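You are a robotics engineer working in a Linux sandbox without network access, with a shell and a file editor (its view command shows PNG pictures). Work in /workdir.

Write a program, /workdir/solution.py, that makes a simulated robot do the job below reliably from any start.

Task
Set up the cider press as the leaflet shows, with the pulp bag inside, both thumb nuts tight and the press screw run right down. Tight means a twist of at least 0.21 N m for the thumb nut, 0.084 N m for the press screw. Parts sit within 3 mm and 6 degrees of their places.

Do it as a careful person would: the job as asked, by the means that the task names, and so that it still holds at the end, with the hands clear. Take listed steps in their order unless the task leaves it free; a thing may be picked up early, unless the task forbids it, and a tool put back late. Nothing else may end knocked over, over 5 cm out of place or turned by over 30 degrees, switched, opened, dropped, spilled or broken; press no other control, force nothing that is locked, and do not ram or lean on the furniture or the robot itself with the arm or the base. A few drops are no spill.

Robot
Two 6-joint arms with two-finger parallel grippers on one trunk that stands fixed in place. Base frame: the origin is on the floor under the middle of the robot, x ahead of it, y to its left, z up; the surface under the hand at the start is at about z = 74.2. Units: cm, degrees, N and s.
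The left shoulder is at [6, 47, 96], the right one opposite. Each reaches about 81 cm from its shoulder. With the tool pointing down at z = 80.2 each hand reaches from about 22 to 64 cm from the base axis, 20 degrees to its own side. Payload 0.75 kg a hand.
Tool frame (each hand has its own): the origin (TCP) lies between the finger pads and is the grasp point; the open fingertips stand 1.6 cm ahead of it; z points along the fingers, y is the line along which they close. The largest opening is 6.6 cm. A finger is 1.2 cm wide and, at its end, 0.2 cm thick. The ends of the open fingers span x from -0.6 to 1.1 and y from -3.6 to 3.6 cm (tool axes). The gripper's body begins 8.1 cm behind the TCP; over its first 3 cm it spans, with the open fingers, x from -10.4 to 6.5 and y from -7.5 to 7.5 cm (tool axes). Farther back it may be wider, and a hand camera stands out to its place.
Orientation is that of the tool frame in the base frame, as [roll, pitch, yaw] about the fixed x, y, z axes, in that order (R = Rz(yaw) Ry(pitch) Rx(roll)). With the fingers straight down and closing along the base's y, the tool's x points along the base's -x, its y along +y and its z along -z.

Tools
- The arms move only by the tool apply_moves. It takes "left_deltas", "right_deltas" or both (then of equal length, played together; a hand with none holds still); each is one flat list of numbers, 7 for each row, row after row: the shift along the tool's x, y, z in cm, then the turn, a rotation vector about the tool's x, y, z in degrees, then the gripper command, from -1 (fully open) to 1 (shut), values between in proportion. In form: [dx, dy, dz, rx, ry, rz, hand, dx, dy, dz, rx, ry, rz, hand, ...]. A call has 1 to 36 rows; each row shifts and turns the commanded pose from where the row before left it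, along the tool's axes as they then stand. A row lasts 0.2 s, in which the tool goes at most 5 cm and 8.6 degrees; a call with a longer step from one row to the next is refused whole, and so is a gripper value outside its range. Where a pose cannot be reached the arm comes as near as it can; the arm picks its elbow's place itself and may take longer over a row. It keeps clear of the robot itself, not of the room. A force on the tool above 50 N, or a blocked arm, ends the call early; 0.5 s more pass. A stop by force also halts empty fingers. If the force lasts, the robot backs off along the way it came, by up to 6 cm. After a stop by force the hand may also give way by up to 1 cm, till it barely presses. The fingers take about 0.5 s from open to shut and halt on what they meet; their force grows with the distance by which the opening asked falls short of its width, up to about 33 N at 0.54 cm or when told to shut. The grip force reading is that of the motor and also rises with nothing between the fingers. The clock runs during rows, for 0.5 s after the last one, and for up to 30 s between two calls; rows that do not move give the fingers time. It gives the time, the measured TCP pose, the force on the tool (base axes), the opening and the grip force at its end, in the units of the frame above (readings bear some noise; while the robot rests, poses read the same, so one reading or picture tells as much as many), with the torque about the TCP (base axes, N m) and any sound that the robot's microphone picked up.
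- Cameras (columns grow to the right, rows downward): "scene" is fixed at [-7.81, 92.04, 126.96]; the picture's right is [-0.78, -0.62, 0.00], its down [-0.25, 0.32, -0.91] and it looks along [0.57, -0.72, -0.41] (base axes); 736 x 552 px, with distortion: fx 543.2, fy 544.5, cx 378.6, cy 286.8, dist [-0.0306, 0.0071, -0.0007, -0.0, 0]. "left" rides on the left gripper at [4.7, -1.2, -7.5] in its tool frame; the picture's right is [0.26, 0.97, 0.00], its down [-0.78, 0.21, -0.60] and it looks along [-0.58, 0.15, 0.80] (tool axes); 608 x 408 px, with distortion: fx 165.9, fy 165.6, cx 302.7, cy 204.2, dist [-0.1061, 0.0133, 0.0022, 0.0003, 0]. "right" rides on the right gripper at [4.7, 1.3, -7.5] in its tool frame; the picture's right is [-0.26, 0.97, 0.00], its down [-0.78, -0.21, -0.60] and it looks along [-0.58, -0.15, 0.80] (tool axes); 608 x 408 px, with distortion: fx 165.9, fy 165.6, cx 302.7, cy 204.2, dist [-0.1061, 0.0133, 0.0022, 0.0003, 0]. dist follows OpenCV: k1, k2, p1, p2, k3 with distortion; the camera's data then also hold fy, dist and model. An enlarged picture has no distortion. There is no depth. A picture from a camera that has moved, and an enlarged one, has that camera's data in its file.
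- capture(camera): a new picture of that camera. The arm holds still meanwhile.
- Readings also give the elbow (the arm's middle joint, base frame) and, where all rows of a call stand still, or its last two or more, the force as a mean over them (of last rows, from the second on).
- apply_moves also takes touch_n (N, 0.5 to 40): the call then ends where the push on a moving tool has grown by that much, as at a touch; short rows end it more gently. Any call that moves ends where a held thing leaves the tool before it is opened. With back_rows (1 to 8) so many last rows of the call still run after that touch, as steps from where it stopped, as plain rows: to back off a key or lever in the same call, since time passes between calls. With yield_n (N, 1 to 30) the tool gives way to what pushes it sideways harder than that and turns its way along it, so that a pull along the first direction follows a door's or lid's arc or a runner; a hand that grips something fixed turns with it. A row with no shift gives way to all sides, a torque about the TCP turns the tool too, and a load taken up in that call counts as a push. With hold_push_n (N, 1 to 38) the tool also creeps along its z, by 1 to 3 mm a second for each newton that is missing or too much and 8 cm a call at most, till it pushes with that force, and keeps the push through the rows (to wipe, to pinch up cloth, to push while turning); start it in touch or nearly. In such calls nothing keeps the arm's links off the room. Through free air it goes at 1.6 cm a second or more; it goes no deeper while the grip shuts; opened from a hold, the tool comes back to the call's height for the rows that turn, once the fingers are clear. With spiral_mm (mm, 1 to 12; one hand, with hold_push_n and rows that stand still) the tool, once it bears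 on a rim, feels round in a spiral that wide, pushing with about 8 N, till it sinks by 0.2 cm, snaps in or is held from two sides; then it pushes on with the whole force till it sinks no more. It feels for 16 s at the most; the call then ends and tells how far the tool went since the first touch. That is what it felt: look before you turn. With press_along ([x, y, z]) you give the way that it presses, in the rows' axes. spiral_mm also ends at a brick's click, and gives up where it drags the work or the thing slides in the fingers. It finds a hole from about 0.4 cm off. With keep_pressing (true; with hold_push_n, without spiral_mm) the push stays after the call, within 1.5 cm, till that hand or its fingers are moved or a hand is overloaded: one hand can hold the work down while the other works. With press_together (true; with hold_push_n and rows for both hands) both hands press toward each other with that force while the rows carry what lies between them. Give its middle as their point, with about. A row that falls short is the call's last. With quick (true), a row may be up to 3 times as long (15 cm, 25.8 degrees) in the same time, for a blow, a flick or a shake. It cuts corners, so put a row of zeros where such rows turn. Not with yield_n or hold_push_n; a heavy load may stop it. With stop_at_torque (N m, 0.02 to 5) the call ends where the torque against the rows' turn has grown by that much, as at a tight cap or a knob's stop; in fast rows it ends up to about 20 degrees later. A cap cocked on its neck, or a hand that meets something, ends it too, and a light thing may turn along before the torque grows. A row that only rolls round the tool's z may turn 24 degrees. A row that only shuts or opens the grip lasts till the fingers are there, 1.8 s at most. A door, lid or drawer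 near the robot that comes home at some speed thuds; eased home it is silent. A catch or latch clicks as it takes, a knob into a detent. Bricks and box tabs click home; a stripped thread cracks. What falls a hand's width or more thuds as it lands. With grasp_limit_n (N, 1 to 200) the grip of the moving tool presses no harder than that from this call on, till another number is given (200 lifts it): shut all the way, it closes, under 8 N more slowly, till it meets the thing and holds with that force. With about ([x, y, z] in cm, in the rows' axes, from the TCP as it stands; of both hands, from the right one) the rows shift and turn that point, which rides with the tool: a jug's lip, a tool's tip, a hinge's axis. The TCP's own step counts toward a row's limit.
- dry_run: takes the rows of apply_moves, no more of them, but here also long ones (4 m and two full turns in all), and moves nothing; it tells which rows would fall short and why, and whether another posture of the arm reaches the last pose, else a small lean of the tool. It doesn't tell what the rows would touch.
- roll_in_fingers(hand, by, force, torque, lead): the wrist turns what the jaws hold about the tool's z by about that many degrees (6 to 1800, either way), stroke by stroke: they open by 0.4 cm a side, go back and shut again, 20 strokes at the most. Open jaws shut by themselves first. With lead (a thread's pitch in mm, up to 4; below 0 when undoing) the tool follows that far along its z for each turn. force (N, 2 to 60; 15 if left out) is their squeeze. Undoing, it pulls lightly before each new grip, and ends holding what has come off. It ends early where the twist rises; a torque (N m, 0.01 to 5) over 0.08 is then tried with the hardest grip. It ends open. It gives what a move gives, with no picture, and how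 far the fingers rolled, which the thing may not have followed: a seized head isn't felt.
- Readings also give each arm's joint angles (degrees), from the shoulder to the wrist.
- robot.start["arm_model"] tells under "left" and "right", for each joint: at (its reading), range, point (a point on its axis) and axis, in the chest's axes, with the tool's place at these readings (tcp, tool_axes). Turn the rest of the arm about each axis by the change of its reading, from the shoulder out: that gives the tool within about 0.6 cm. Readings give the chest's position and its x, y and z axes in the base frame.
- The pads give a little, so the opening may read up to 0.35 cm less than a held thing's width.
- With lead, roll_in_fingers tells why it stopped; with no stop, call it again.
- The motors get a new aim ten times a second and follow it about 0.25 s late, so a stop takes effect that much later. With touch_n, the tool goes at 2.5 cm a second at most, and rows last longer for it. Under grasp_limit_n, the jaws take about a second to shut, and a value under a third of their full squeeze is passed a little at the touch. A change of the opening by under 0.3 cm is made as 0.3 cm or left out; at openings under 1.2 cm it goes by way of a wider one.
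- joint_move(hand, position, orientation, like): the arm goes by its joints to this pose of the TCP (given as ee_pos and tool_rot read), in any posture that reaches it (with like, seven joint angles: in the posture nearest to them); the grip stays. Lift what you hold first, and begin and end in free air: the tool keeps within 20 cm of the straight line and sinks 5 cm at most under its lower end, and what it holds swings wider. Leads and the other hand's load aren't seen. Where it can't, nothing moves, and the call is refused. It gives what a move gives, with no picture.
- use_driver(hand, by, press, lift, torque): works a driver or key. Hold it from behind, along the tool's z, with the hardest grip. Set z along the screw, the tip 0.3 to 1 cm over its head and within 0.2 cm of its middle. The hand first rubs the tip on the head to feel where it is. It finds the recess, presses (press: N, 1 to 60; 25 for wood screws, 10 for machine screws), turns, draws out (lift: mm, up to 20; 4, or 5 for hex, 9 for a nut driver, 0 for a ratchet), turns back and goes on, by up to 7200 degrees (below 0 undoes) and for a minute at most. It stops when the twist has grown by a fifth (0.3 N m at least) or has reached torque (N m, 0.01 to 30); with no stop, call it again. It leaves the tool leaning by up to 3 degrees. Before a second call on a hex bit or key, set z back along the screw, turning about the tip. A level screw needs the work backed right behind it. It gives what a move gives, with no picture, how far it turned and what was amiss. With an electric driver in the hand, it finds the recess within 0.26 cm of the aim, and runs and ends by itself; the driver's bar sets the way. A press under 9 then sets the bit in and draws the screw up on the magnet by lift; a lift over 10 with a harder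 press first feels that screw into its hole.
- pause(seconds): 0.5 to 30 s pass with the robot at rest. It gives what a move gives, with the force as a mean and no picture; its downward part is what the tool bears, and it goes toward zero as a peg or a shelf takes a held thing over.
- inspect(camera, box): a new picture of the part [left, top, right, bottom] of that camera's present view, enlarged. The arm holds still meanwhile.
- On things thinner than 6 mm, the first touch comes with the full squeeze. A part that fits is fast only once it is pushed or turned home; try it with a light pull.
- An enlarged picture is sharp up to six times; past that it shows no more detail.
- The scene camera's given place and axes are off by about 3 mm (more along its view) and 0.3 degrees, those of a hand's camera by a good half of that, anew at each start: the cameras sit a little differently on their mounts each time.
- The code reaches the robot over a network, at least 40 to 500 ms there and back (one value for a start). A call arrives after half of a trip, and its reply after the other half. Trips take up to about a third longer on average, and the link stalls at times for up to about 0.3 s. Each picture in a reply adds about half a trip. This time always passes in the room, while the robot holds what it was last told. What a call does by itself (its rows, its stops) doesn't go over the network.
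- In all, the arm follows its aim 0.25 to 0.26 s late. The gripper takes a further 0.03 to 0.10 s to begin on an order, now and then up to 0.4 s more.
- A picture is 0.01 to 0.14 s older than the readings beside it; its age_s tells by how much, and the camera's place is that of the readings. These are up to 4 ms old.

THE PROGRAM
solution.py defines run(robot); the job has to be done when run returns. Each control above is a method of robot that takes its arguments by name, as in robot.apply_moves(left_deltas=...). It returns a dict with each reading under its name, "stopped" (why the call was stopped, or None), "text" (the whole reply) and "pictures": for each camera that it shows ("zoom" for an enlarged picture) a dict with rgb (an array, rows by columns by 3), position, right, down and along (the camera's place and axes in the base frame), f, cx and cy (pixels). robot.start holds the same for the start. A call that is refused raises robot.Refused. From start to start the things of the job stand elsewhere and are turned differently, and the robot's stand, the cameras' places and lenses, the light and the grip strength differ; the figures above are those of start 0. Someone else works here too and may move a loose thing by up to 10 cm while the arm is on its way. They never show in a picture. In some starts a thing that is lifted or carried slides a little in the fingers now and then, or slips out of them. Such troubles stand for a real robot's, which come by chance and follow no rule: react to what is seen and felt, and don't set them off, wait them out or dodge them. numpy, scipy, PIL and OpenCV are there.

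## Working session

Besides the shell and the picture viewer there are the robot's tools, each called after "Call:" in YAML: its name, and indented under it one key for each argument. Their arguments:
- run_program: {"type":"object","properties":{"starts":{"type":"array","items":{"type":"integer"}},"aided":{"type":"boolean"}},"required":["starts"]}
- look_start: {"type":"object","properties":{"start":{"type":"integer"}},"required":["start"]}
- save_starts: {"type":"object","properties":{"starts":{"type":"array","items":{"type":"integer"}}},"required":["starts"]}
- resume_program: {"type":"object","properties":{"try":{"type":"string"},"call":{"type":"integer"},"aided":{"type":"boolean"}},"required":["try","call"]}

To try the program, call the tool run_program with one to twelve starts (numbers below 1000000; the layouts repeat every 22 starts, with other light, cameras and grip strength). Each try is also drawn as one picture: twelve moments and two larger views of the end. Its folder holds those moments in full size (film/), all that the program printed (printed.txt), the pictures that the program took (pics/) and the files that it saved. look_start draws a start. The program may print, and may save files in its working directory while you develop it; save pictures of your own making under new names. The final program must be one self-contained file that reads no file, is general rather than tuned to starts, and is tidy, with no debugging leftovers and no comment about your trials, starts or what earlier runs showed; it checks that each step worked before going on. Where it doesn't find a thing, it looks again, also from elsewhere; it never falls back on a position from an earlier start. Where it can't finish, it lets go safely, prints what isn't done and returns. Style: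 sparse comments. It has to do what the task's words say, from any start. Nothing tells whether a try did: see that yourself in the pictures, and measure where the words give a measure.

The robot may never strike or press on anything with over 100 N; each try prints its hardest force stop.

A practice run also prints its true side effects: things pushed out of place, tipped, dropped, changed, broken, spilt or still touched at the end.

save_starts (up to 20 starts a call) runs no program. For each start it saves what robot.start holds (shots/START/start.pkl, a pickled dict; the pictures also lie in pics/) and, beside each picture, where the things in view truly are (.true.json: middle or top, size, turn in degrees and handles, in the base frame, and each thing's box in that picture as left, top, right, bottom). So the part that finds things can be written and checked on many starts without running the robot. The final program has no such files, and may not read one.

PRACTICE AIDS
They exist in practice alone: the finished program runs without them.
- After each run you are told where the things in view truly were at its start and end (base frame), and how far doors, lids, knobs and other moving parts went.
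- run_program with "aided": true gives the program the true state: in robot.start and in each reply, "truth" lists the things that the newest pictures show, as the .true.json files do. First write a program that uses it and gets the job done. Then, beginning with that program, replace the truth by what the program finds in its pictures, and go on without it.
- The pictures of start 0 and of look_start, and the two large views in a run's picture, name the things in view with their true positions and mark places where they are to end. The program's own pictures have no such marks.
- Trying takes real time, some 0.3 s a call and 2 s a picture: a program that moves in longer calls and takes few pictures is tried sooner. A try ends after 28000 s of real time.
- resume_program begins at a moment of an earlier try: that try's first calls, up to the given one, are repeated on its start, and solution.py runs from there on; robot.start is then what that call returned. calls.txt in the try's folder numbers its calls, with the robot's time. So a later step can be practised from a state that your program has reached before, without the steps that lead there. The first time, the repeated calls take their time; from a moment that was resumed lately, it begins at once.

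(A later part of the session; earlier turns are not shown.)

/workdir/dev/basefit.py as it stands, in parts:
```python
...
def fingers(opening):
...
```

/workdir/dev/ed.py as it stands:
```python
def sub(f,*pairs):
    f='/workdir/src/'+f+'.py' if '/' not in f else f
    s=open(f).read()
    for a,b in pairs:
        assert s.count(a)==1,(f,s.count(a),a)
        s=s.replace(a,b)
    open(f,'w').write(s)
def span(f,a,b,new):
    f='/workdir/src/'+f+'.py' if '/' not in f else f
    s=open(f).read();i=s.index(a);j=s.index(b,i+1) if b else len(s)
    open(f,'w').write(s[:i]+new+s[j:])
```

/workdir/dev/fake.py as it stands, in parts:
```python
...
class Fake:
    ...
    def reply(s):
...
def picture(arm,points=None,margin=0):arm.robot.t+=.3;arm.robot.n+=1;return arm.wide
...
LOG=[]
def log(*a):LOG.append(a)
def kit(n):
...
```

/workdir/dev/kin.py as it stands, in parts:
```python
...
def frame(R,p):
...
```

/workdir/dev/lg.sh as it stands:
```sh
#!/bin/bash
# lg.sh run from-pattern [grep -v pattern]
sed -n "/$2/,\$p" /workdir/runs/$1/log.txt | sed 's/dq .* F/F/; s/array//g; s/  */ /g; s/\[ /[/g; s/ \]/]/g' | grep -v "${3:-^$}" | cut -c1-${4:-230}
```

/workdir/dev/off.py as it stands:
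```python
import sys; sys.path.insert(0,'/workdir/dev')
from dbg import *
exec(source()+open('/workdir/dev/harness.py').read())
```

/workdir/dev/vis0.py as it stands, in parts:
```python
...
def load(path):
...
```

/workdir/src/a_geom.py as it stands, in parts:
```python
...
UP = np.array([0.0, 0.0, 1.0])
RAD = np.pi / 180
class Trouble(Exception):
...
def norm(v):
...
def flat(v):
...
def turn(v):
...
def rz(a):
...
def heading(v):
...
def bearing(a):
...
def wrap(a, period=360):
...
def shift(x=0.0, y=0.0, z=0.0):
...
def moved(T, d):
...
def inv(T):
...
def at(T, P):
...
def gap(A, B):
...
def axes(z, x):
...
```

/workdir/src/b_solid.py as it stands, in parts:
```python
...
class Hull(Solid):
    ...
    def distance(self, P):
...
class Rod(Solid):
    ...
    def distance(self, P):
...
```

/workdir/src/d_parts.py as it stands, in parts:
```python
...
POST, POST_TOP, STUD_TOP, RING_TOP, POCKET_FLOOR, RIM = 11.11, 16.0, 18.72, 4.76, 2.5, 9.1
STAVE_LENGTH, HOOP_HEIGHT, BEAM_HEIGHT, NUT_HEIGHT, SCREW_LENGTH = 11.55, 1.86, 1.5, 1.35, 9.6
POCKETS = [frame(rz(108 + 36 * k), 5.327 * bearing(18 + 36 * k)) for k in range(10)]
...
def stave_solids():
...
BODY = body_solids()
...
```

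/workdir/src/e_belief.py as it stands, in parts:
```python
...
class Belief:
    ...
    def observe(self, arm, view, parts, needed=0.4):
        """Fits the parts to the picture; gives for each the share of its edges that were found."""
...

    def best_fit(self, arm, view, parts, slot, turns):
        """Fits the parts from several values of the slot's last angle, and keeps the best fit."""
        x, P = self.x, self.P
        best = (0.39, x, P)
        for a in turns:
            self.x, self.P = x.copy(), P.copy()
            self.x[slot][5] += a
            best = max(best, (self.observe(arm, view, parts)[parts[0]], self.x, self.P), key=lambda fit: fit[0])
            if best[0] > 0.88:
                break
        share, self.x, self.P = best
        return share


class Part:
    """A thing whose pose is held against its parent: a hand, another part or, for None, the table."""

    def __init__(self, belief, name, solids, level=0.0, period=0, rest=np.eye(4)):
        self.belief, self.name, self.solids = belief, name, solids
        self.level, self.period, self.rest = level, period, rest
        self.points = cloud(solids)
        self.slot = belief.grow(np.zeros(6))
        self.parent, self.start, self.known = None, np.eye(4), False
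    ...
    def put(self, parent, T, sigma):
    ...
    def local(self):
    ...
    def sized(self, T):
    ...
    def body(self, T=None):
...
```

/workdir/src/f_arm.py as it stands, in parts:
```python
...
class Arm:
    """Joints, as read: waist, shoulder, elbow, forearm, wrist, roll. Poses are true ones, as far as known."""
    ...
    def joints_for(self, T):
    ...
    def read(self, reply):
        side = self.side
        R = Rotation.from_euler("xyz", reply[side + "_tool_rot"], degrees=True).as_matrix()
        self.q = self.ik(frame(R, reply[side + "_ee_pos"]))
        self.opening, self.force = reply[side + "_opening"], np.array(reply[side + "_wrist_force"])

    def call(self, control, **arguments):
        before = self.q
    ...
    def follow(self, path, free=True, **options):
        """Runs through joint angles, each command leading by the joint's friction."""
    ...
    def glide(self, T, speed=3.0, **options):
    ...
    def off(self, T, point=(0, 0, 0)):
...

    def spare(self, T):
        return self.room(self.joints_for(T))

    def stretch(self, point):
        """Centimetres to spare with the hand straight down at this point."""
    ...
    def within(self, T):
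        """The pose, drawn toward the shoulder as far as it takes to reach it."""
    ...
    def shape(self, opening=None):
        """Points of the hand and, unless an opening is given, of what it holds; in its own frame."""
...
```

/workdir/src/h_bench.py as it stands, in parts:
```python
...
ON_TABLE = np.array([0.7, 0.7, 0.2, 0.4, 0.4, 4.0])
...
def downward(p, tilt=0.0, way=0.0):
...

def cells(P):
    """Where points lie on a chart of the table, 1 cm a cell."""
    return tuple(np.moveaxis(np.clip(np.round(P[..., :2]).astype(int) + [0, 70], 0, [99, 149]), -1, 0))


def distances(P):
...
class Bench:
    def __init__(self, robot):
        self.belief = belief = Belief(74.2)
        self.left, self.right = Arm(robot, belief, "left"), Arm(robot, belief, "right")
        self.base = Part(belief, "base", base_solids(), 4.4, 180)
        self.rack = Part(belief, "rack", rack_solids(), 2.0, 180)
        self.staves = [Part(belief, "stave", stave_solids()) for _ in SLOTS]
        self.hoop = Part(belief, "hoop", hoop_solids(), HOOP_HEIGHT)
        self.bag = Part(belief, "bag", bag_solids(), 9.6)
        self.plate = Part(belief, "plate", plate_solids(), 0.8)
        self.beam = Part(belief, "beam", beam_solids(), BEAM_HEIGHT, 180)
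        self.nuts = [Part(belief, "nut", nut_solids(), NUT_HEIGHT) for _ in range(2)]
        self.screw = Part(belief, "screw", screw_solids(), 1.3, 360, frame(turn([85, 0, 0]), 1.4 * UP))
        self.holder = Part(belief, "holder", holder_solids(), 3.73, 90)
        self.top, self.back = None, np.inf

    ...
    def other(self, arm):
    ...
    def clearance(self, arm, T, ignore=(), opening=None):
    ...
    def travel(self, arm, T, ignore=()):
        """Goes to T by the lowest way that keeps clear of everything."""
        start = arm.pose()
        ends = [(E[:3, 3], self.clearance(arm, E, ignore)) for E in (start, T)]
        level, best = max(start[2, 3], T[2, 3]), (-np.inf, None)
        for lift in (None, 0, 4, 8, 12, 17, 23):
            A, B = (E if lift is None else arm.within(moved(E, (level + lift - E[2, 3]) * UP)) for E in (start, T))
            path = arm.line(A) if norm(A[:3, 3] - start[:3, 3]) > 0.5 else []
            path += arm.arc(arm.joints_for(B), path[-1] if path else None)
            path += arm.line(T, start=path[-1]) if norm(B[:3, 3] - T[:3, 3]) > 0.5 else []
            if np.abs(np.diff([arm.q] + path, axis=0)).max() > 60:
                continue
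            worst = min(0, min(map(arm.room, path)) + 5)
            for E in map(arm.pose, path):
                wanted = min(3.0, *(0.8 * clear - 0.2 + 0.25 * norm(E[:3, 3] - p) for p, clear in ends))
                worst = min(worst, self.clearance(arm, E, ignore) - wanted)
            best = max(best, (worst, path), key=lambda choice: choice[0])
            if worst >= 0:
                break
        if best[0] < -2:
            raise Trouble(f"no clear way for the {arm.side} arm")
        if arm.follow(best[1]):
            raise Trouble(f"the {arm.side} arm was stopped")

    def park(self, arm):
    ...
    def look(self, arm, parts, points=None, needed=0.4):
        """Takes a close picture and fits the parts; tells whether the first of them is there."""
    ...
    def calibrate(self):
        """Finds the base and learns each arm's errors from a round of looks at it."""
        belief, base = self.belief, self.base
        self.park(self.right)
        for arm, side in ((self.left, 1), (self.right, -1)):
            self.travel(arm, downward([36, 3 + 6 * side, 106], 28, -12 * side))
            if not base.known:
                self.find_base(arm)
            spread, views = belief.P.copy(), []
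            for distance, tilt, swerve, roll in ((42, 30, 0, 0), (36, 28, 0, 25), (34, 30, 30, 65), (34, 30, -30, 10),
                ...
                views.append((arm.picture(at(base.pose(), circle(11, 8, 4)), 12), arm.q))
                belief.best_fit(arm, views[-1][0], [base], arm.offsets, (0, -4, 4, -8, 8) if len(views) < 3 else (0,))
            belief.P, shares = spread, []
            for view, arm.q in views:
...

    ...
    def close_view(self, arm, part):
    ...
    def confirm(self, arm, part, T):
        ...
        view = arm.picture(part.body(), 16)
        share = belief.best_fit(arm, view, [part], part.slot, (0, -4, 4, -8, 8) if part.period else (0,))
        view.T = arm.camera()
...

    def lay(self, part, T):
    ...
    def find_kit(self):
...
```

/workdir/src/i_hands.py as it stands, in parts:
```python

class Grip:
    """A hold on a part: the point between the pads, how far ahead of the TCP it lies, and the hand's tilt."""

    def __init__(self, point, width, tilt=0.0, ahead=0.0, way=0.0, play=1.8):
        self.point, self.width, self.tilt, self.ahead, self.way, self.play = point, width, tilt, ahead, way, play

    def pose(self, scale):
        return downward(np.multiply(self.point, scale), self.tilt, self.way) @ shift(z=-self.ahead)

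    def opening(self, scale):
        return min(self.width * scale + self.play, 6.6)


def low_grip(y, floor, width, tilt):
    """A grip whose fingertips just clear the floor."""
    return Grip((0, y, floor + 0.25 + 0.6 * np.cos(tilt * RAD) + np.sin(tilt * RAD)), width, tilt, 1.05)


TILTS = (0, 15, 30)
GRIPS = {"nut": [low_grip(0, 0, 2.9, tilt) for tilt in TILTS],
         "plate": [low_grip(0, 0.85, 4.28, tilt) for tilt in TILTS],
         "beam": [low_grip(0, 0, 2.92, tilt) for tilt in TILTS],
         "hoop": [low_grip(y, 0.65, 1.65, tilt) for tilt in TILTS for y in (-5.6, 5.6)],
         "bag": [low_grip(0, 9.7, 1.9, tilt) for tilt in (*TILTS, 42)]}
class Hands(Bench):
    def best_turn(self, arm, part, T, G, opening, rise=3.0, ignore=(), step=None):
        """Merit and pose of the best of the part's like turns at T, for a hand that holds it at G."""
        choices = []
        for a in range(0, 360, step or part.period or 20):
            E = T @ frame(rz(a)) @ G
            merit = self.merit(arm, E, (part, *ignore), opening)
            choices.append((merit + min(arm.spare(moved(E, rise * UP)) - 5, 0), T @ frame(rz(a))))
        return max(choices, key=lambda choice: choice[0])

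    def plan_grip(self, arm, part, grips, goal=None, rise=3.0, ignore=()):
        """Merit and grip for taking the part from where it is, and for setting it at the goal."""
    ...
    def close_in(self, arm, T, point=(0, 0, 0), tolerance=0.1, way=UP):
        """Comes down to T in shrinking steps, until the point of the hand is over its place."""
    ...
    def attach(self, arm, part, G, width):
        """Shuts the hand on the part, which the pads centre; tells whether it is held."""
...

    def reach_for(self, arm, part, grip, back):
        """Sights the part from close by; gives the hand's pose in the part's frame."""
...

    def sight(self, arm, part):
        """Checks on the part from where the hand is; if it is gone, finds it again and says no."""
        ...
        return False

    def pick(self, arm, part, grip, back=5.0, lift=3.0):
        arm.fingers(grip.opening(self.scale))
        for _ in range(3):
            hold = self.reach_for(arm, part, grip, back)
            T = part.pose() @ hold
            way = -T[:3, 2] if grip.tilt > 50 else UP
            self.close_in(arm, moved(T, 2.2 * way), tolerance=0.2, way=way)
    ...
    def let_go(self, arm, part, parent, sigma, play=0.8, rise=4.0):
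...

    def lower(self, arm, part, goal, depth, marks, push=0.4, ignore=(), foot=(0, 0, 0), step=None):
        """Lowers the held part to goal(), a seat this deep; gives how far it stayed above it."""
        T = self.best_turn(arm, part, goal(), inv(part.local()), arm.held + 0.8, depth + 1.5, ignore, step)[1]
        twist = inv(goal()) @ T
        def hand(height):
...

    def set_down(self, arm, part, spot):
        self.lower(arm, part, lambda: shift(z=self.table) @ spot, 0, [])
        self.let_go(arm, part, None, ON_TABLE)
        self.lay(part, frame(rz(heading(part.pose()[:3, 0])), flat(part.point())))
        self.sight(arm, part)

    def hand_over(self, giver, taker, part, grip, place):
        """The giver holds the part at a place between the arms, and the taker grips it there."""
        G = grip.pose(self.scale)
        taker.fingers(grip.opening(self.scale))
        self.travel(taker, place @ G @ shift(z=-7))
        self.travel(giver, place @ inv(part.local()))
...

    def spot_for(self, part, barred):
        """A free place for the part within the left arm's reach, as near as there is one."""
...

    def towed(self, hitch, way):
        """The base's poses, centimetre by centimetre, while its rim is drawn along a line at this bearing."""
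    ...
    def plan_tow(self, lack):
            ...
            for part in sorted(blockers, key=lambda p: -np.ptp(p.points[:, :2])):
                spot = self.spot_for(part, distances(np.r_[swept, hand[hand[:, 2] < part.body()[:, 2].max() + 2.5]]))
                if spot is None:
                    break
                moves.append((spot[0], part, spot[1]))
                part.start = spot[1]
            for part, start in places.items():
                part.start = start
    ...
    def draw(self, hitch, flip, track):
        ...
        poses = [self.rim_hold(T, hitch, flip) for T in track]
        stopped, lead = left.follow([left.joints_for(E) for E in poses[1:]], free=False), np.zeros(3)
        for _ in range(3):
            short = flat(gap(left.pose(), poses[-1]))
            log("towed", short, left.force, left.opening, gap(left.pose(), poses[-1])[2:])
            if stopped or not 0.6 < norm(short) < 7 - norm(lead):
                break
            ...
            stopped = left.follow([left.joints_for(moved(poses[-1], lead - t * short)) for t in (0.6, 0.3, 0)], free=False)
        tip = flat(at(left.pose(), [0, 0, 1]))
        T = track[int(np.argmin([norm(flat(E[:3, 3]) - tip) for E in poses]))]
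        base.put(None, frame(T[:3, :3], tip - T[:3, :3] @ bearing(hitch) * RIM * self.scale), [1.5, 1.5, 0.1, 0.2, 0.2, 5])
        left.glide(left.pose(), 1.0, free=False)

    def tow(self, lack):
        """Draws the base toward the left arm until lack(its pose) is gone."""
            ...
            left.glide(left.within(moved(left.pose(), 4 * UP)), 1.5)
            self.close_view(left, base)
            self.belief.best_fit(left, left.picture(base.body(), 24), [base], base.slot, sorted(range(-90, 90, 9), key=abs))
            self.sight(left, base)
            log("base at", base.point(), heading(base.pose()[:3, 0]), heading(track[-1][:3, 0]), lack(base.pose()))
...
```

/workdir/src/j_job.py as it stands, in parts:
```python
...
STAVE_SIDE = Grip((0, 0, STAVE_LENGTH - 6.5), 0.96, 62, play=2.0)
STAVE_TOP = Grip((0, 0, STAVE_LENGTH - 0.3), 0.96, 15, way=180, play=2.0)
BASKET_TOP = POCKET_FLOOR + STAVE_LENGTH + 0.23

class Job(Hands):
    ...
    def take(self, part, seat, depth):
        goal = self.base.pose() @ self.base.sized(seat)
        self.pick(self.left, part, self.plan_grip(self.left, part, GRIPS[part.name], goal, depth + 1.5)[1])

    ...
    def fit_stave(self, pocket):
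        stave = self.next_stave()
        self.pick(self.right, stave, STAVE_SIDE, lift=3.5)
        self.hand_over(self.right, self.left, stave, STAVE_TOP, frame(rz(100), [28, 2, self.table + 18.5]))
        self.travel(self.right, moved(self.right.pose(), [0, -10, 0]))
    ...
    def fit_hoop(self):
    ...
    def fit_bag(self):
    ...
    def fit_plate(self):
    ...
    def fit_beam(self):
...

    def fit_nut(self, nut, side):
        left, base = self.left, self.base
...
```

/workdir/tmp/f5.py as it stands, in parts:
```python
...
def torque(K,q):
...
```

View /workdir/runs/014_start2/film.png

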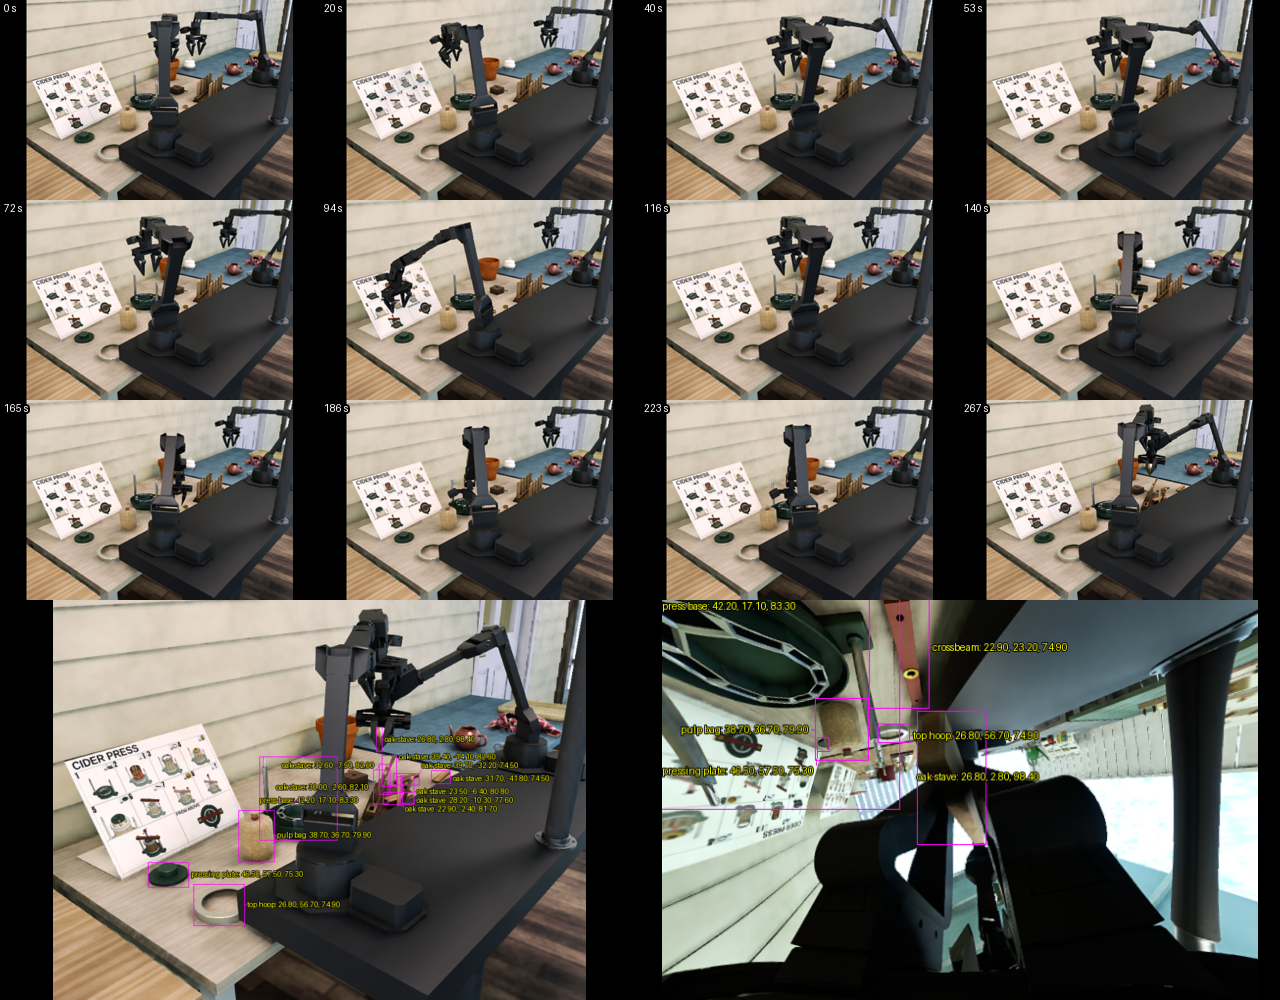

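```bash
cd /workdir; export OMP_NUM_THREADS=1 OPENBLAS_NUM_THREADS=1; dev/lg.sh 014_start11 "STAGE tow" "^ \|close_in"; cat > tmp/p1.py <<'E'
exec(open('/workdir/dev/off.py').read())
for r,k in(('014_start2',-4),('014_start11',-1)):
    J=load(glob.glob(f'runs/{r}/cp_*fail.pkl')[0]);M=[]
    with open(f'runs/{r}/moves.pkl','rb') as f:
        try:
            while 1:M.append(pickle.load(f))
        except EOFError:pass
    a=J.right
    for q in M[k]['path'][:22:2]:T=a.pose(q);print(T[:3,3],T[:3,2],q.round(0),'%.1f'%J.clearance(a,T))
E
python3 tmp/p1.py; python3 dev/mont.py 2 600 runs/014_start2/ob/*_08[123].jpg $(ls runs/014_start11/ob/*.jpg | tail -1)
```

```text
#132 t234 STAGE tow
#134 t241 ! apply_moves stops so far: 1, the hardest at 58 N | stopped in row 16 (right hand): the force on the tool passed its limit at 58 N (the readings are from after the stop); the commanded pose is now the measured one
#134 t241 mv r 16 [32.35 -18.97 88.16] err [4.07 -2.04 5.98] F [-1. 0. 4.] stopped in row 16 (right hand): the force on the tool passed its limit at 58 N (the readings are from after the stop); the commanded pose is now the measur
#134 t241 TROUBLE Trouble('the right arm was stopped') Traceback (most recent call last):
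<run_path>.Trouble: the right arm was stopped

[ 37.24 -34.18  84.21] [-0.46  0.74 -0.48] [  -2.   34.  107.   43.   90. -150.] 2.1
[ 37.24 -34.18  88.8 ] [-0.46  0.74 -0.48] [  -2.   28.  107.   42.   95. -145.] 2.3
[ 37.24 -34.18  93.39] [-0.46  0.74 -0.48] [  -2.   22.  105.   43.   99. -140.] 2.8
[ 37.24 -34.18  96.66] [-0.46  0.74 -0.48] [  -2.   19.  103.   43.  103. -136.] 5.5
[ 37.58 -32.65  97.16] [-0.46  0.74 -0.49] [   0.   19.  102.   44.  102. -134.] 6.0
[ 38.3  -26.28  96.69] [-0.45  0.73 -0.51] [   9.   20.  100.   49.   96. -129.] 5.6
[ 37.92 -19.61  96.49] [-0.44  0.73 -0.52] [  18.   22.   98.   53.   89. -125.] 5.4
[ 36.36 -12.86  96.53] [-0.43  0.74 -0.52] [  27.   23.   95.   57.   83. -120.] 5.5
[33.61 -6.27 96.76] [-0.43  0.75 -0.5 ] [  36.   25.   93.   61.   76. -115.] 5.8
[29.98 -0.48 97.11] [-0.44  0.76 -0.48] [  44.   26.   91.   65.   70. -111.] 5.3
[27.98  2.02 97.31] [-0.44  0.77 -0.47] [  48.   27.   90.   67.   67. -109.] 3.2
[ 26.16 -34.94 105.43] [ 0.02 -0.03 -1.  ] [ 32. -24. 114.  -1.  90.  31.] 8.4
[ 28.   -33.14 102.62] [ 0.01 -0.2  -0.98] [ 39. -14. 112.  -8.  89.  48.] 10.1
[ 29.43 -30.91  99.63] [ 0.04 -0.36 -0.93] [ 45.  -5. 110. -15.  89.  64.] 11.1
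[ 30.37 -28.31  96.45] [ 0.12 -0.49 -0.86] [ 52.   5. 108. -22.  88.  80.] 7.8
[ 30.75 -25.45  93.08] [ 0.23 -0.59 -0.77] [ 58.  14. 106. -29.  88.  97.] 4.4
[ 30.5  -22.42  89.49] [ 0.37 -0.64 -0.67] [ 65.  23. 104. -36.  87. 113.] 1.0
[ 29.59 -19.39  85.67] [ 0.53 -0.64 -0.56] [ 71.  33. 102. -43.  86. 130.] -0.4
[ 28.53 -17.33  82.78] [ 0.64 -0.61 -0.48] [ 76.  39. 101. -48.  86. 141.] -0.3
```

View /workdir/tmp/a.png

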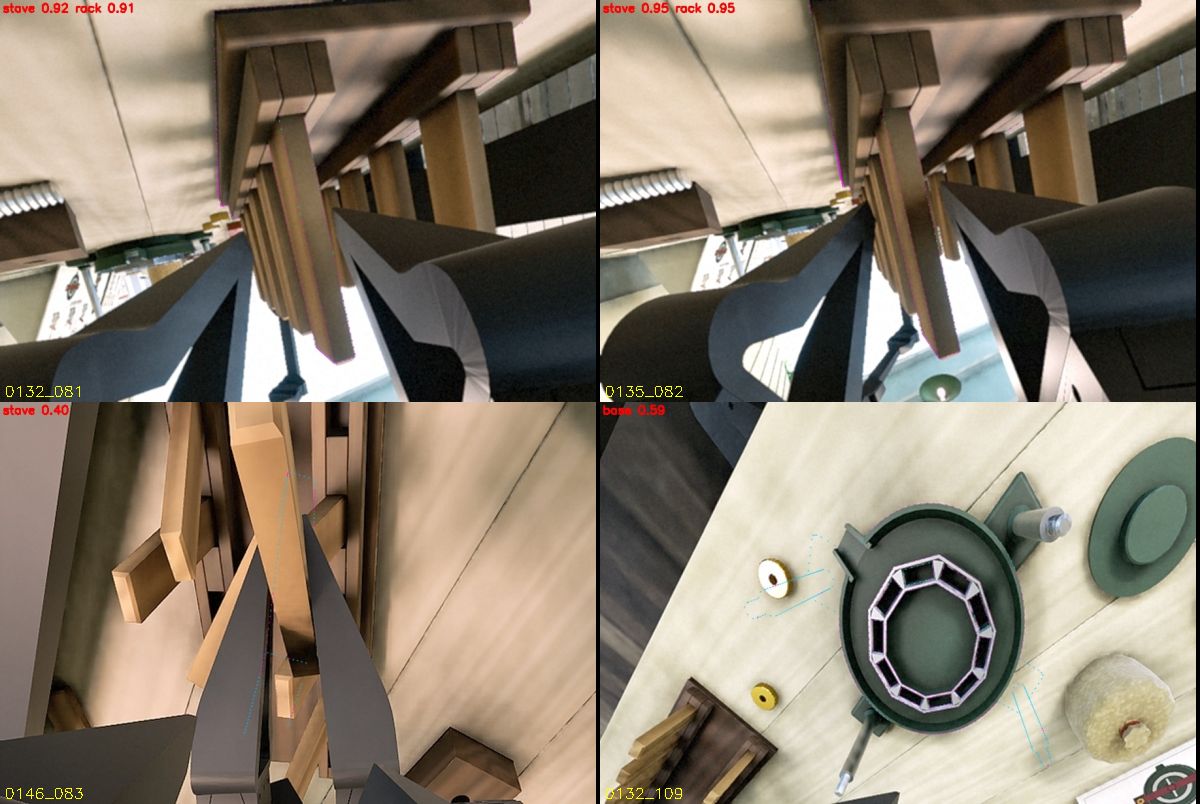

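```bash
cd /workdir; dev/lg.sh 014_start11 " rim " "close_in" | grep -v " mv .*F \[-\?[0-5]\. -\?[0-5]\. -\?[0-5]\.\]" | awk '!/ ob /||++n%1==0' | head -64 | cut -c1-130 | grep -v "base 0\.[0-4]"; for s in 2 6; do dev/lg.sh 014_start$s "STAGE kit" | grep "rim \|towed\|base at\| tow "; done;  dev/lg.sh 014_start6 "STAGE tow" | grep "lower\|seated\|roll\|mounted\| nut \["
```

```text
#102 t180 rim 0.57
#103 t184 ! apply_moves stopped in row 13 (left hand): the held thing left the tool; the commanded pose is now the measured one
#103 t184 towed [-7.56 4.48 0.] [-0.4 1.1 0.3] 0.0 [0.07 -0.16 -0.07 0.26]
#109 t192 find_again base
#111 t197 candidate base 1.2897390127182007
#113 t199 ob 82 l f303 base 0.94 [-0.04 0.02 -0.02 0.11 0.06 -1.56]
#113 t199 confirm base [45.89 7.66 74.] 0.9423459244532804 0.6731337308883667
#113 t199 base at [45.89 7.66 74.] 102.60015158831054 -81.58549020795282 10.276731236801716
#113 t199 tow 51 14 [34.24 13.44 74.01] 90 []
#116 t207 ob 83 l f133 base 0.97 [-0.01 0.01 -0.03 0.06 -0.07 -0.07]
#121 t214 rim 0.57
#122 t217 ! apply_moves stopped in row 10 (left hand): the held thing left the tool; the commanded pose is now the measured one
#122 t217 towed [-2.96 1.48 0.] [-0.4 -0.5 0.2] 0.0 [-0.15 0.35 0.45 -0.14]
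#128 t227 find_again base
#130 t232 candidate base 1.2709914445877075
#132 t234 ob 105 l f314 base 0.61 [-0.07 0.13 0. -0.18 -0.06 2.95]
#132 t234 ob 106 l f314 base 0.60 [-0.07 0.13 0. -0.25 -0.01 6.87]
#132 t234 ob 107 l f314 base 0.61 [-0.07 0.13 -0. -0.24 0.13 -1.07]
#132 t234 ob 109 l f314 base 0.59 [-0.07 0.13 -0. -0.27 0.18 -4.86]
#132 t234 confirm base [41.44 10.74 73.99] 0.6075949367088608 0.5833866596221924
#132 t234 base at [41.44 10.74 73.99] 33.54079582420688 102.60017182838584 -0.26928540698993686
#71 t131 tow -51 14 [43.33 18.94 73.87] -90 [('left', 'nut', ([32., 7.]))]
#102 t183 rim 0.58
#103 t186 towed [-0.81 0.37 0.] [2.1 -1.7 -1.4] 0.0 [-0.17 -0.07 0.38 1.53]
#113 t204 base at [47.21 15.82 73.89] 5.062320307293072 -164.62294309028465 4.913122096071383
#113 t204 tow 129 7 [42.54 18.77 73.86] -90 []
#121 t218 rim 0.58
#122 t220 towed [-1.69 0.36 0.] [11.5 -7.3 -2.2] 0.38 [-0.84 1.77 2.77 -0.39]
#123 t222 towed [-0.34 -0.08 0.] [12.1 -4.5 -0.9] 0.36 [-0.9 2.03 2.74 -1.77]
#129 t231 base at [42.65 18.45 73.84] 12.029399538637282 16.004903917476042 -0.8489973323191862
#71 t141 tow -117 16 [41.53 13.2 73.54] 90 [('left', 'nut', ([28., 11.])), ('left', 'nut', ([31., -3.]))]
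#125 t227 rim 0.49
#126 t230 towed [-3.65 4.59 0.] [-0.9 0. 0.3] 0.0 [-0.08 0.36 0.16 -2.02]
#136 t248 base at [48.19 5.87 73.63] 73.3365033006642 -110.4681986419279 8.884551523057972
#136 t248 tow 75 11 [40.24 11.83 73.62] 90 [('left', 'nut', ([28., 8.]))]
#169 t303 rim 0.59
#170 t306 towed [-1.69 1.58 0.] [-0.4 0.4 0.] 0.0 [0.05 -0.16 0.15 -0.85]
#180 t323 base at [45.71 8.06 73.65] 70.95907946568852 67.87572504535743 5.435200031387687
#180 t323 tow 63 9 [39.74 13.29 73.62] 90 []
#188 t338 rim 0.51
#189 t340 towed [-0.46 0.41 0.] [0.8 0.8 -0.3] 0.0 [-0.12 0.17 0.43 0.48]
#199 t358 base at [43.29 10.07 73.65] 74.60406607619848 75.64279100799467 3.0447034594767715
#199 t358 tow 51 6 [40.12 13.87 73.62] 90 []
#207 t375 rim 0.57
#208 t377 towed [-0.67 2.01 0.] [11.7 -15.1 -6.5] 0.3 [-0.96 2.9 2.51 2.69]
#209 t379 towed [0.51 -1.81 0.] [0.6 -0.8 -1.2] 0.0 [-0.3 0.26 0.45 -0.36]
#215 t391 base at [40.68 12.98 73.63] 81.13931766020647 77.86446088159047 0.21981689933544146
#234 t425 lower beam 0 1.952874938875837 2.619400465916363 [0.02 0.12 0. 0.29 0.15 0.03] [0.9 0. -0.9]
#235 t427 seated beam 0.11837002221733428 [-0.08 0.03 0. 0.21 0.39 0.1] [-0.5 0.2 2.9]
#238 t431 mounted beam True [0.01 -0.1 0.09] [0.11 -0.05 57.3]
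#258 t474 lower nut 0 0.05399994945211972 0.3 [-0.08 0.04 0. 0.26 0.42 0.07] [-0.1 -0.6 2.6]
#259 t476 seated nut 0.013308032821342408 [-0.11 0.05 0. 0.33 0.5 0.06] [1.4 -1.7 4.2]
#260 t538 ! roll_in_fingers fingers rolled: 1040.0 | strokes: 7
#260 t538 rolled [42.31 23.41 92.75] [-34.06 19.94 88.46 2.05 72.26 146.8] 4.16 [1.6 -0.8 0.8]
#261 t538 nut [11.05 0.06 17.75] [1.31 -0.04 57.28]
#262 t601 ! roll_in_fingers fingers rolled: 900.0 | strokes: 6
#262 t601 rolled [42.23 23.46 92.69] [-34.2 20.14 88.31 2.45 72.57 144.63] 4.13 [-0.6 -1.6 -1.8]
#263 t601 nut [11.07 0.07 17.42] [-0.01 1.54 57.28]
#264 t636 ! roll_in_fingers fingers rolled: 134.0 | strokes: 3 | stopped: the twist at the wrist rose to the torque asked for
#264 t636 rolled [42.41 24.18 92.11] [-34.14 19.76 90.07 4.35 70.76 89.49] 6.18 [-1.1 0.3 0.2]
#265 t636 nut [11.05 0.2 17.25] [0.17 4.01 57.15]
```

```bash
cd /workdir; export OMP_NUM_THREADS=1 OPENBLAS_NUM_THREADS=1; python3 - <<'E'
import sys;sys.path.insert(0,'dev')
from ed import *
span('e_belief',"    def best_fit","class Part",'''    def best_fit(self, arm, view, parts, slot, guesses):
        """Fits the parts from several changes to the slot, or to its last angle, and keeps the best fit."""
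        x, P = self.x, self.P
        best = (0.39, x, P)
        for guess in guesses:
            self.x, self.P = x.copy(), P.copy()
            self.x[slot][-np.size(guess):] += guess
            best = max(best, (self.observe(arm, view, parts)[parts[0]], self.x, self.P), key=lambda fit: fit[0])
            if best[0] > 0.85:
                break
        share, self.x, self.P = best
        return share


''')
sub('h_bench',('Part(belief, "stave", stave_solids()) for','Part(belief, "stave", stave_solids(), 0, 180) for'),
("(0, -4, 4, -8, 8) if part.period else (0,))","about(90, 6) if part is self.base else about(8 * (part.period > 0), 4))"),
("(0, -4, 4, -8, 8) if len(views) < 3 else (0,))","about(8 * (len(views) < 3), 4))"),
("def cells(P):",'''def about(limit, step):
    return sorted(range(-limit, limit + 1, step), key=abs)


def cells(P):'''),
("        if best[0] < -2:\n","        if best[0] < -2 or ends[1][1] < 0:\n"))
sub('f_arm',('''        self.opening, self.force = reply[side + "_opening"], np.array(reply[side + "_wrist_force"])
''','''        self.opening, self.force = reply[side + "_opening"], np.array(reply[side + "_wrist_force"])
        self.torque = -float(R[:, 2] @ reply[side + "_moment"])
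'''),
('''    def spare(self, T):''','''    def roll(self, to, step=23.5, **options):
        """Turns the last joint alone; tells whether it was stopped."""
        by = to - self.command[5]
        n = int(abs(by) / step) + 1
        self.command, self.way[5] = np.r_[self.command[:5], to], np.sign(by)
        rows = [0, 0, 0, 0, 0, float(by / n), self.grip] * n
        return bool(self.call("apply_moves", **{self.side + "_deltas": rows}, **options)["stopped"])

    def spare(self, T):'''))
span('i_hands',"class Grip","TILTS =",'''class Grip:
    """A hold on a part: the point between the pads, how far ahead of the TCP it lies, and the hand's axes."""

    def __init__(self, point, width, tilt=0.0, ahead=0.0, way=0.0, play=1.8, lie=np.eye(3)):
        self.point, self.width, self.tilt, self.ahead, self.play = point, width, tilt, ahead, play
        self.axes = lie.T @ downward(point, tilt, way)[:3, :3]

    def pose(self, scale):
        return frame(self.axes, np.multiply(self.point, scale)) @ shift(z=-self.ahead)

    def opening(self, scale):
        return min(self.width * scale + self.play, 6.6)


def low_grip(y, floor, width, tilt):
    """A grip whose fingertips just clear the floor."""
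    return Grip((0, y, floor + 0.25 + 0.6 * np.cos(tilt * RAD) + np.sin(tilt * RAD)), width, tilt, 1.05)


''')
span('i_hands',"    def set_down","    def hand_over",'''    def set_down(self, arm, part, spot):
        self.lower(arm, part, lambda: shift(z=self.table) @ spot, 0, [], 0.25)
        self.let_go(arm, part, None, ON_TABLE)
        self.lay(part, spot)
        self.sight(arm, part)

''')
span('i_hands',"    def spot_for","    def towed",'''    def grips(self, part):
        return self.screw_grips(True) + self.screw_grips(False) if part is self.screw else GRIPS[part.name]

    def screw_grips(self, by_shank, tilts=(0, 15, 30, 45, 56)):
        """Grips across the shank or the bar of the screw as it lies."""
        T, grips = self.screw.pose(), []
        points = [(0, 0, z) for z in (-6, -7.5, -4.8, -8.7)] if by_shank else [(x, 0, 0) for x in (2.9, -2.9, 3.6, -3.6)]
        for point in points:
            for tilt in tilts:
                for way in heading(T[:3, 2 * by_shank]) + np.array([0, 180]):
                    p = self.screw.point(*point)
                    p[2] = max(p[2], self.table + low_grip(0, 0, 0, tilt).point[2])
                    grips.append(Grip(at(inv(T), p) / self.scale, 1.04 if by_shank else 0.73, tilt, 1.05, way, 1.3, T[:3, :3]))
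        return grips

    def spot_for(self, part, user, barred=np.inf):
        """A free place for the part, as near as there is one from which the user's hand can take it."""
        others = np.concatenate([p.body() for p in self.belief.parts if p.known and p is not part])
        upright = part in (*self.nuts, self.screw)
        edge = cv2.distanceTransform(self.top, cv2.DIST_L2, 5)
        room = np.minimum(np.minimum(distances(others) - 2.2 - upright, barred - 2.5), edge - 2)
        grid = np.mgrid[20:70, -55:65, 0:1].reshape(3, -1).T
        spare = np.array([user.stretch(p + (self.table + 3) * UP) for p in grid])
        grid = grid[(spare > (1 if upright else -4)) & (spare < 30)]
        choices, height = [], part.local()[2, 3] * UP
        for a in about(90, 30) if part.period else (0,):
            R = rz(a) @ part.pose()[:3, :3]
            least = room[cells(grid[:, None] + part.body(frame(R)))].min(1)
            cost = np.linalg.norm(grid - flat(part.point()), axis=1) - 3 * np.minimum(least, 2.5) + abs(a) / 15
            choices += [(c, R, p + height) for c, p in zip(cost[least >= 0], grid[least >= 0])]
        grips = self.grips(part)
        for _, R, p in sorted(choices, key=lambda choice: choice[0])[:120:3]:
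            T = frame(R, p + self.table * UP)
            if not upright or self.best_turn(user, part, T, grips[0].pose(self.scale), 5.0)[0] > -6:
                for arm in (user, self.other(user)):
                    if self.plan_grip(arm, part, grips, T)[0] > -9:
                        return arm, part, frame(R, p)
        return None

    def shift_part(self, arm, part, spot):
        self.park(self.other(arm))
        self.pick(arm, part, lambda: self.plan_grip(arm, part, self.grips(part), moved(spot, self.table * UP))[1])
        self.set_down(arm, part, spot)

    def fetch(self, arm, part, grips):
        """Takes the part by one of grips(); where none will do, it is first laid where one does."""
        if self.plan_grip(arm, part, grips())[0] < -7:
            move = self.spot_for(part, arm)
            if move is None:
                raise Trouble(f"the {part.name} cannot be brought within reach")
            self.shift_part(*move)
        self.park(self.other(arm))
        self.pick(arm, part, lambda: self.plan_grip(arm, part, grips())[1])

''')
span('i_hands',"    def reach_for","    def sight",'''    def reach_for(self, arm, part, choose, back):
        """Sights the part from close by; gives the grip that choose() names and the hand's pose in the part's frame."""
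        for _ in range(3):
            grip = choose()
            G, opening = grip.pose(self.scale), grip.opening(self.scale)
            merit, T = self.best_turn(arm, part, part.pose(), G, opening)
            if merit < -12:
                raise Trouble(f"the {arm.side} hand cannot get at the {part.name}")
            hold = inv(part.pose()) @ T @ G
            arm.grip = 1 - opening / 3.3
            self.travel(arm, arm.within(T @ G @ shift(z=-back)))
            if self.sight(arm, part) and norm((part.pose() @ hold - T @ G)[:3, 3]) < 1.5:
                return grip, hold
        raise Trouble(f"the {part.name} does not show clearly")

''')
sub('i_hands',('''    def pick(self, arm, part, grip, back=5.0, lift=3.0):
        arm.fingers(grip.opening(self.scale))
        for _ in range(3):
            hold = self.reach_for(arm, part, grip, back)''','''    def pick(self, arm, part, choose, back=5.0, lift=3.0):
        for _ in range(3):
            grip, hold = self.reach_for(arm, part, choose, back)'''),
("grip.tilt > 50","grip.tilt > 60"),
('''                spot = self.spot_for(part, distances(np.r_[swept, hand[hand[:, 2] < part.body()[:, 2].max() + 2.5]]))
                if spot is None:
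                    break
                moves.append((spot[0], part, spot[1]))
                part.start = spot[1]
''','''                move = self.spot_for(part, left, distances(np.r_[swept, hand[hand[:, 2] < part.body()[:, 2].max() + 2.5]]))
                if move is None:
                    break
                moves.append(move)
                part.start = move[2]
'''),
('''        stopped, lead = left.follow([left.joints_for(E) for E in poses[1:]], free=False), np.zeros(3)
''','''        lead = -1.4 * UP
        stopped = left.follow([left.joints_for(moved(E, min(k / 3, 1) * lead)) for k, E in enumerate(poses)][1:], free=False)
'''),
("< 7 - norm(lead)","< 8 - norm(lead)"),
('''        tip = flat(at(left.pose(), [0, 0, 1]))
        T = track[int(np.argmin([norm(flat(E[:3, 3]) - tip) for E in poses]))]
        base.put(None, frame(T[:3, :3], tip - T[:3, :3] @ bearing(hitch) * RIM * self.scale), [1.5, 1.5, 0.1, 0.2, 0.2, 5])
''','''        base.put(None, moved(track[-1], -self.table * UP), [1.5, 1.5, 0.1, 0.2, 0.2, 5])
'''),
('''            self.close_view(left, base)
            self.belief.best_fit(left, left.picture(base.body(), 24), [base], base.slot, sorted(range(-90, 90, 9), key=abs))
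''','''            left.glide(left.within(moved(left.pose(), 15 * UP)))
            self.close_view(left, base)
            guesses = [gap(track[-1], T @ frame(rz(a))) for T in track[::-3] for a in about(16, 8)]
            self.belief.best_fit(left, left.picture(np.r_[base.body(), base.body(track[0])], 10), [base], base.slot, guesses)
'''))
span('j_job',"    def fit_nut",None,'''    def run_down(self, part, grip, seat, stroke, lift, torque):
        """Turns the part in the left hand onto its thread, stroke by stroke, until it bears the torque."""
        left, base = self.left, self.base
        G = grip.pose(self.scale)
        for count in range(40):
            start = left.q[5]
            stopped = left.roll(start + stroke, 12, stop_at_torque=torque)
            log("stroke", part.name, count, stopped, left.q[5] - start, left.torque, left.opening, left.force, left.pose()[:3, 3])
            if stopped:
                for _ in range(6):
                    left.roll(left.command[5] + 2)
                    log("probe", left.command[5] - left.q[5], left.q[5], left.torque)
                    if left.torque > torque + 0.2:
                        break
                left.roll(left.q[5])
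            now = inv(base.pose()) @ part.pose()
            part.put(base, frame(rz(heading(now[:3, 0])), flat(seat[:3, 3]) * self.scale + now[2, 3] * UP),
                     [0.05, 0.05, 0.2, 0.7, 0.7, 8 * (part.period > 0)])
            left.fingers(grip.opening(self.scale))
            if lift:
                left.glide(moved(left.pose(), lift * UP), 1.5)
            if stopped:
                return
            left.roll(start)
            self.look(left, [part, self.beam])
            log("height", part.local()[:3, 3] / self.scale)
            T = part.pose() @ G
            T = T @ frame(rz(wrap(start - left.joints_for(T)[5]) if not part.period else
                             180 * round(wrap(start - left.joints_for(T)[5]) / 180)))
            self.close_in(left, T, tolerance=0.15)
            if not self.attach(left, part, inv(part.pose()) @ T, grip.width):
                raise Trouble(f"the {part.name} cannot be gripped again")
            left.glide(moved(left.pose(), -0.15 * UP), 1.0, free=False)

    def fit_nut(self, nut, side):
        left, base = self.left, self.base
        seat = shift(side * POST, 0, STUD_TOP - 0.6)
        self.fetch(left, nut, lambda: GRIPS["nut"][:1])
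        self.lower(left, nut, lambda: base.pose() @ base.sized(seat), 0.6, [base, self.beam], 0.3, roll=-150)
        self.run_down(nut, low_grip(0, 0.25, 2.9, 0), seat, 300, 0, 0.25)
        left.glide(left.within(moved(left.pose(), 3 * UP)))

    def fit_screw(self):
        left, right, base, screw = self.left, self.right, self.base, self.screw
        seat = shift(z=POST_TOP + 1.84 - 0.6 + SCREW_LENGTH)
        self.fetch(right, screw, lambda: self.screw_grips(True, [0]))
        self.hand_over(right, left, screw, SCREW_HUB)
        self.park(right)
        self.lower(left, screw, lambda: base.pose() @ base.sized(seat), 0.6, [self.beam], 0.3, foot=(0, 0, -SCREW_LENGTH), roll=-90)
        self.run_down(screw, SCREW_HUB, seat, 180, 2.2, 0.12)
        left.glide(left.within(moved(left.pose(), 3 * UP)))
''')
sub('j_job',("BASKET_TOP =","SCREW_HUB = Grip((0, 0, 0), 2.6, ahead=0.8)\nBASKET_TOP ="),
("self.pick(self.left, part, self.plan_grip","self.pick(self.left, part, lambda: self.plan_grip"),
("stave, STAVE_SIDE, lift=3.5","stave, lambda: STAVE_SIDE, lift=3.5"),
(", frame(rz(100), [28, 2, self.table + 18.5]))",")"))
sub('i_hands',('''    def hand_over(self, giver, taker, part, grip, place):
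        """The giver holds the part at a place between the arms, and the taker grips it there."""
        G = grip.pose(self.scale)
        taker.fingers(grip.opening(self.scale))
''','''    def meeting(self, giver, taker, part, G):
        """Where both hands have room to hold the part, and the taker's pose in its frame."""
        H, choices = inv(part.local()), []
        level = rz(-heading(H[:3, 2]))
        for hold in (G, frame(rz(180)) @ G):
            apart = min(solid.distance(at(inv(H) @ hold, taker.shape(4))).min() for solid in BODY)
            for x, y, way in ((28, 2, 100), (28, -3, 100), (28, 2, 80), (24, -3, 90), (32, 0, 70)):
                for lean in (0, 15, 30):
                    R = rz(way) @ turn([0, lean, 0]) @ level
                    T = frame(R, [x, y, self.table + 30] - R @ hold[:3, 3])
                    merit = (self.merit(giver, T @ H, [taker]) + self.merit(taker, T @ hold @ shift(z=-7), [giver, part])
                             + self.merit(taker, T @ hold, [giver, part]))
                    choices.append((merit + 10 * min(apart - 2, 0), T, hold))
        return max(choices, key=lambda choice: choice[0])[1:]

    def hand_over(self, giver, taker, part, grip):
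        """The giver holds the part at a place between the arms, and the taker grips it there."""
        place, G = self.meeting(giver, taker, part, grip.pose(self.scale))
        taker.grip = 1 - grip.opening(self.scale) / 3.3
'''),
("rise=3.0, ignore=(), step=None):","rise=3.0, ignore=(), roll=None):"),
("for a in range(0, 360, step or part.period or 20):","for a in range(0, 360, part.period or 20 if roll is None else 5):"),
("            choices.append((merit + min(arm.spare","            merit -= 0 if roll is None else abs(arm.joints_for(E)[5] - roll)\n            choices.append((merit + min(arm.spare"),
("foot=(0, 0, 0), step=None):","foot=(0, 0, 0), roll=None):"),("ignore, step)[1]","ignore, roll)[1]"))
E
cat > dev/m_b.py <<'E'
N=int(os.getcwd().split('start')[-1].split('_')[0]) if 'start' in os.getcwd() else -1
STAGES=[('kit',lambda J:(J.calibrate(),J.find_kit())),('tow',lambda J:J.tow(J.lack))]
LATE=[('beam',lambda J:J.fit_beam()),('nut0',lambda J:J.fit_nut(J.nuts[0],1)),('nut1',lambda J:J.fit_nut(J.nuts[1],-1)),('screw',lambda J:J.fit_screw())]
EARLY=[('s%d'%k,lambda J,k=k:J.fit_stave(POCKETS[k])) for k in range(10)]+[('hoop',lambda J:J.fit_hoop()),('bag',lambda J:J.fit_bag()),('plate',lambda J:J.fit_plate())]
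STAGES+=LATE if N in (6,1) else EARLY+LATE
E
cat > tmp/t3.py <<'E'
exec(open('/workdir/dev/fake.py').read());exec(open('/workdir/dev/m_b.py').read())
import traceback
_r=Arm.roll
def roll(s,to,step=23.5,**o):_r(s,to,step,**o);s.cnt=getattr(s,'cnt',0)+bool(o);return bool(o) and s.cnt%3==0
Arm.roll=roll
for n in map(int,sys.argv[1:]):
    J,F=kit(n);LOG.clear();t0=time.time()
    for s in J.staves:s.period=180
    for name,f in STAGES[1:]:
        try:f(J)
        except Trouble as e:print('TROUBLE',name,e,[x.name for x in traceback.extract_tb(e.__traceback__)][2:]);break
    print(n,'t %.0f cpu %.0f'%(F.t,time.time()-t0))
E
python3 tmp/t3.py 0 1 2 3 4 6 2>&1 | tail -20 & python3 tmp/t3.py 7 8 9 10 11 2>&1 | tail -20; wait
```

```text
TROUBLE s1 no clear way for the right arm ['fit_stave', 'pick', 'reach_for', 'travel']
7 t 188 cpu 6
8 t 1213 cpu 26
TROUBLE nut1 no clear way for the left arm ['fit_nut', 'fetch', 'pick', 'reach_for', 'travel']
9 t 973 cpu 27
TROUBLE s1 no clear way for the right arm ['fit_stave', 'pick', 'reach_for', 'travel']
10 t 210 cpu 6
TROUBLE nut0 no clear way for the left arm ['fit_nut', 'fetch', 'pick', 'reach_for', 'travel']
11 t 811 cpu 22
0 t 1179 cpu 23
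TROUBLE s2 no clear way for the right arm ['fit_stave', 'pick', 'reach_for', 'travel']
1 t 203 cpu 5
TROUBLE s1 no clear way for the right arm ['fit_stave', 'pick', 'reach_for', 'travel']
2 t 119 cpu 5
TROUBLE screw no clear way for the right arm ['fit_screw', 'hand_over', 'travel']
3 t 1229 cpu 31
4 t 1268 cpu 28
TROUBLE s1 no clear way for the right arm ['fit_stave', 'pick', 'reach_for', 'travel']
6 t 144 cpu 5
```

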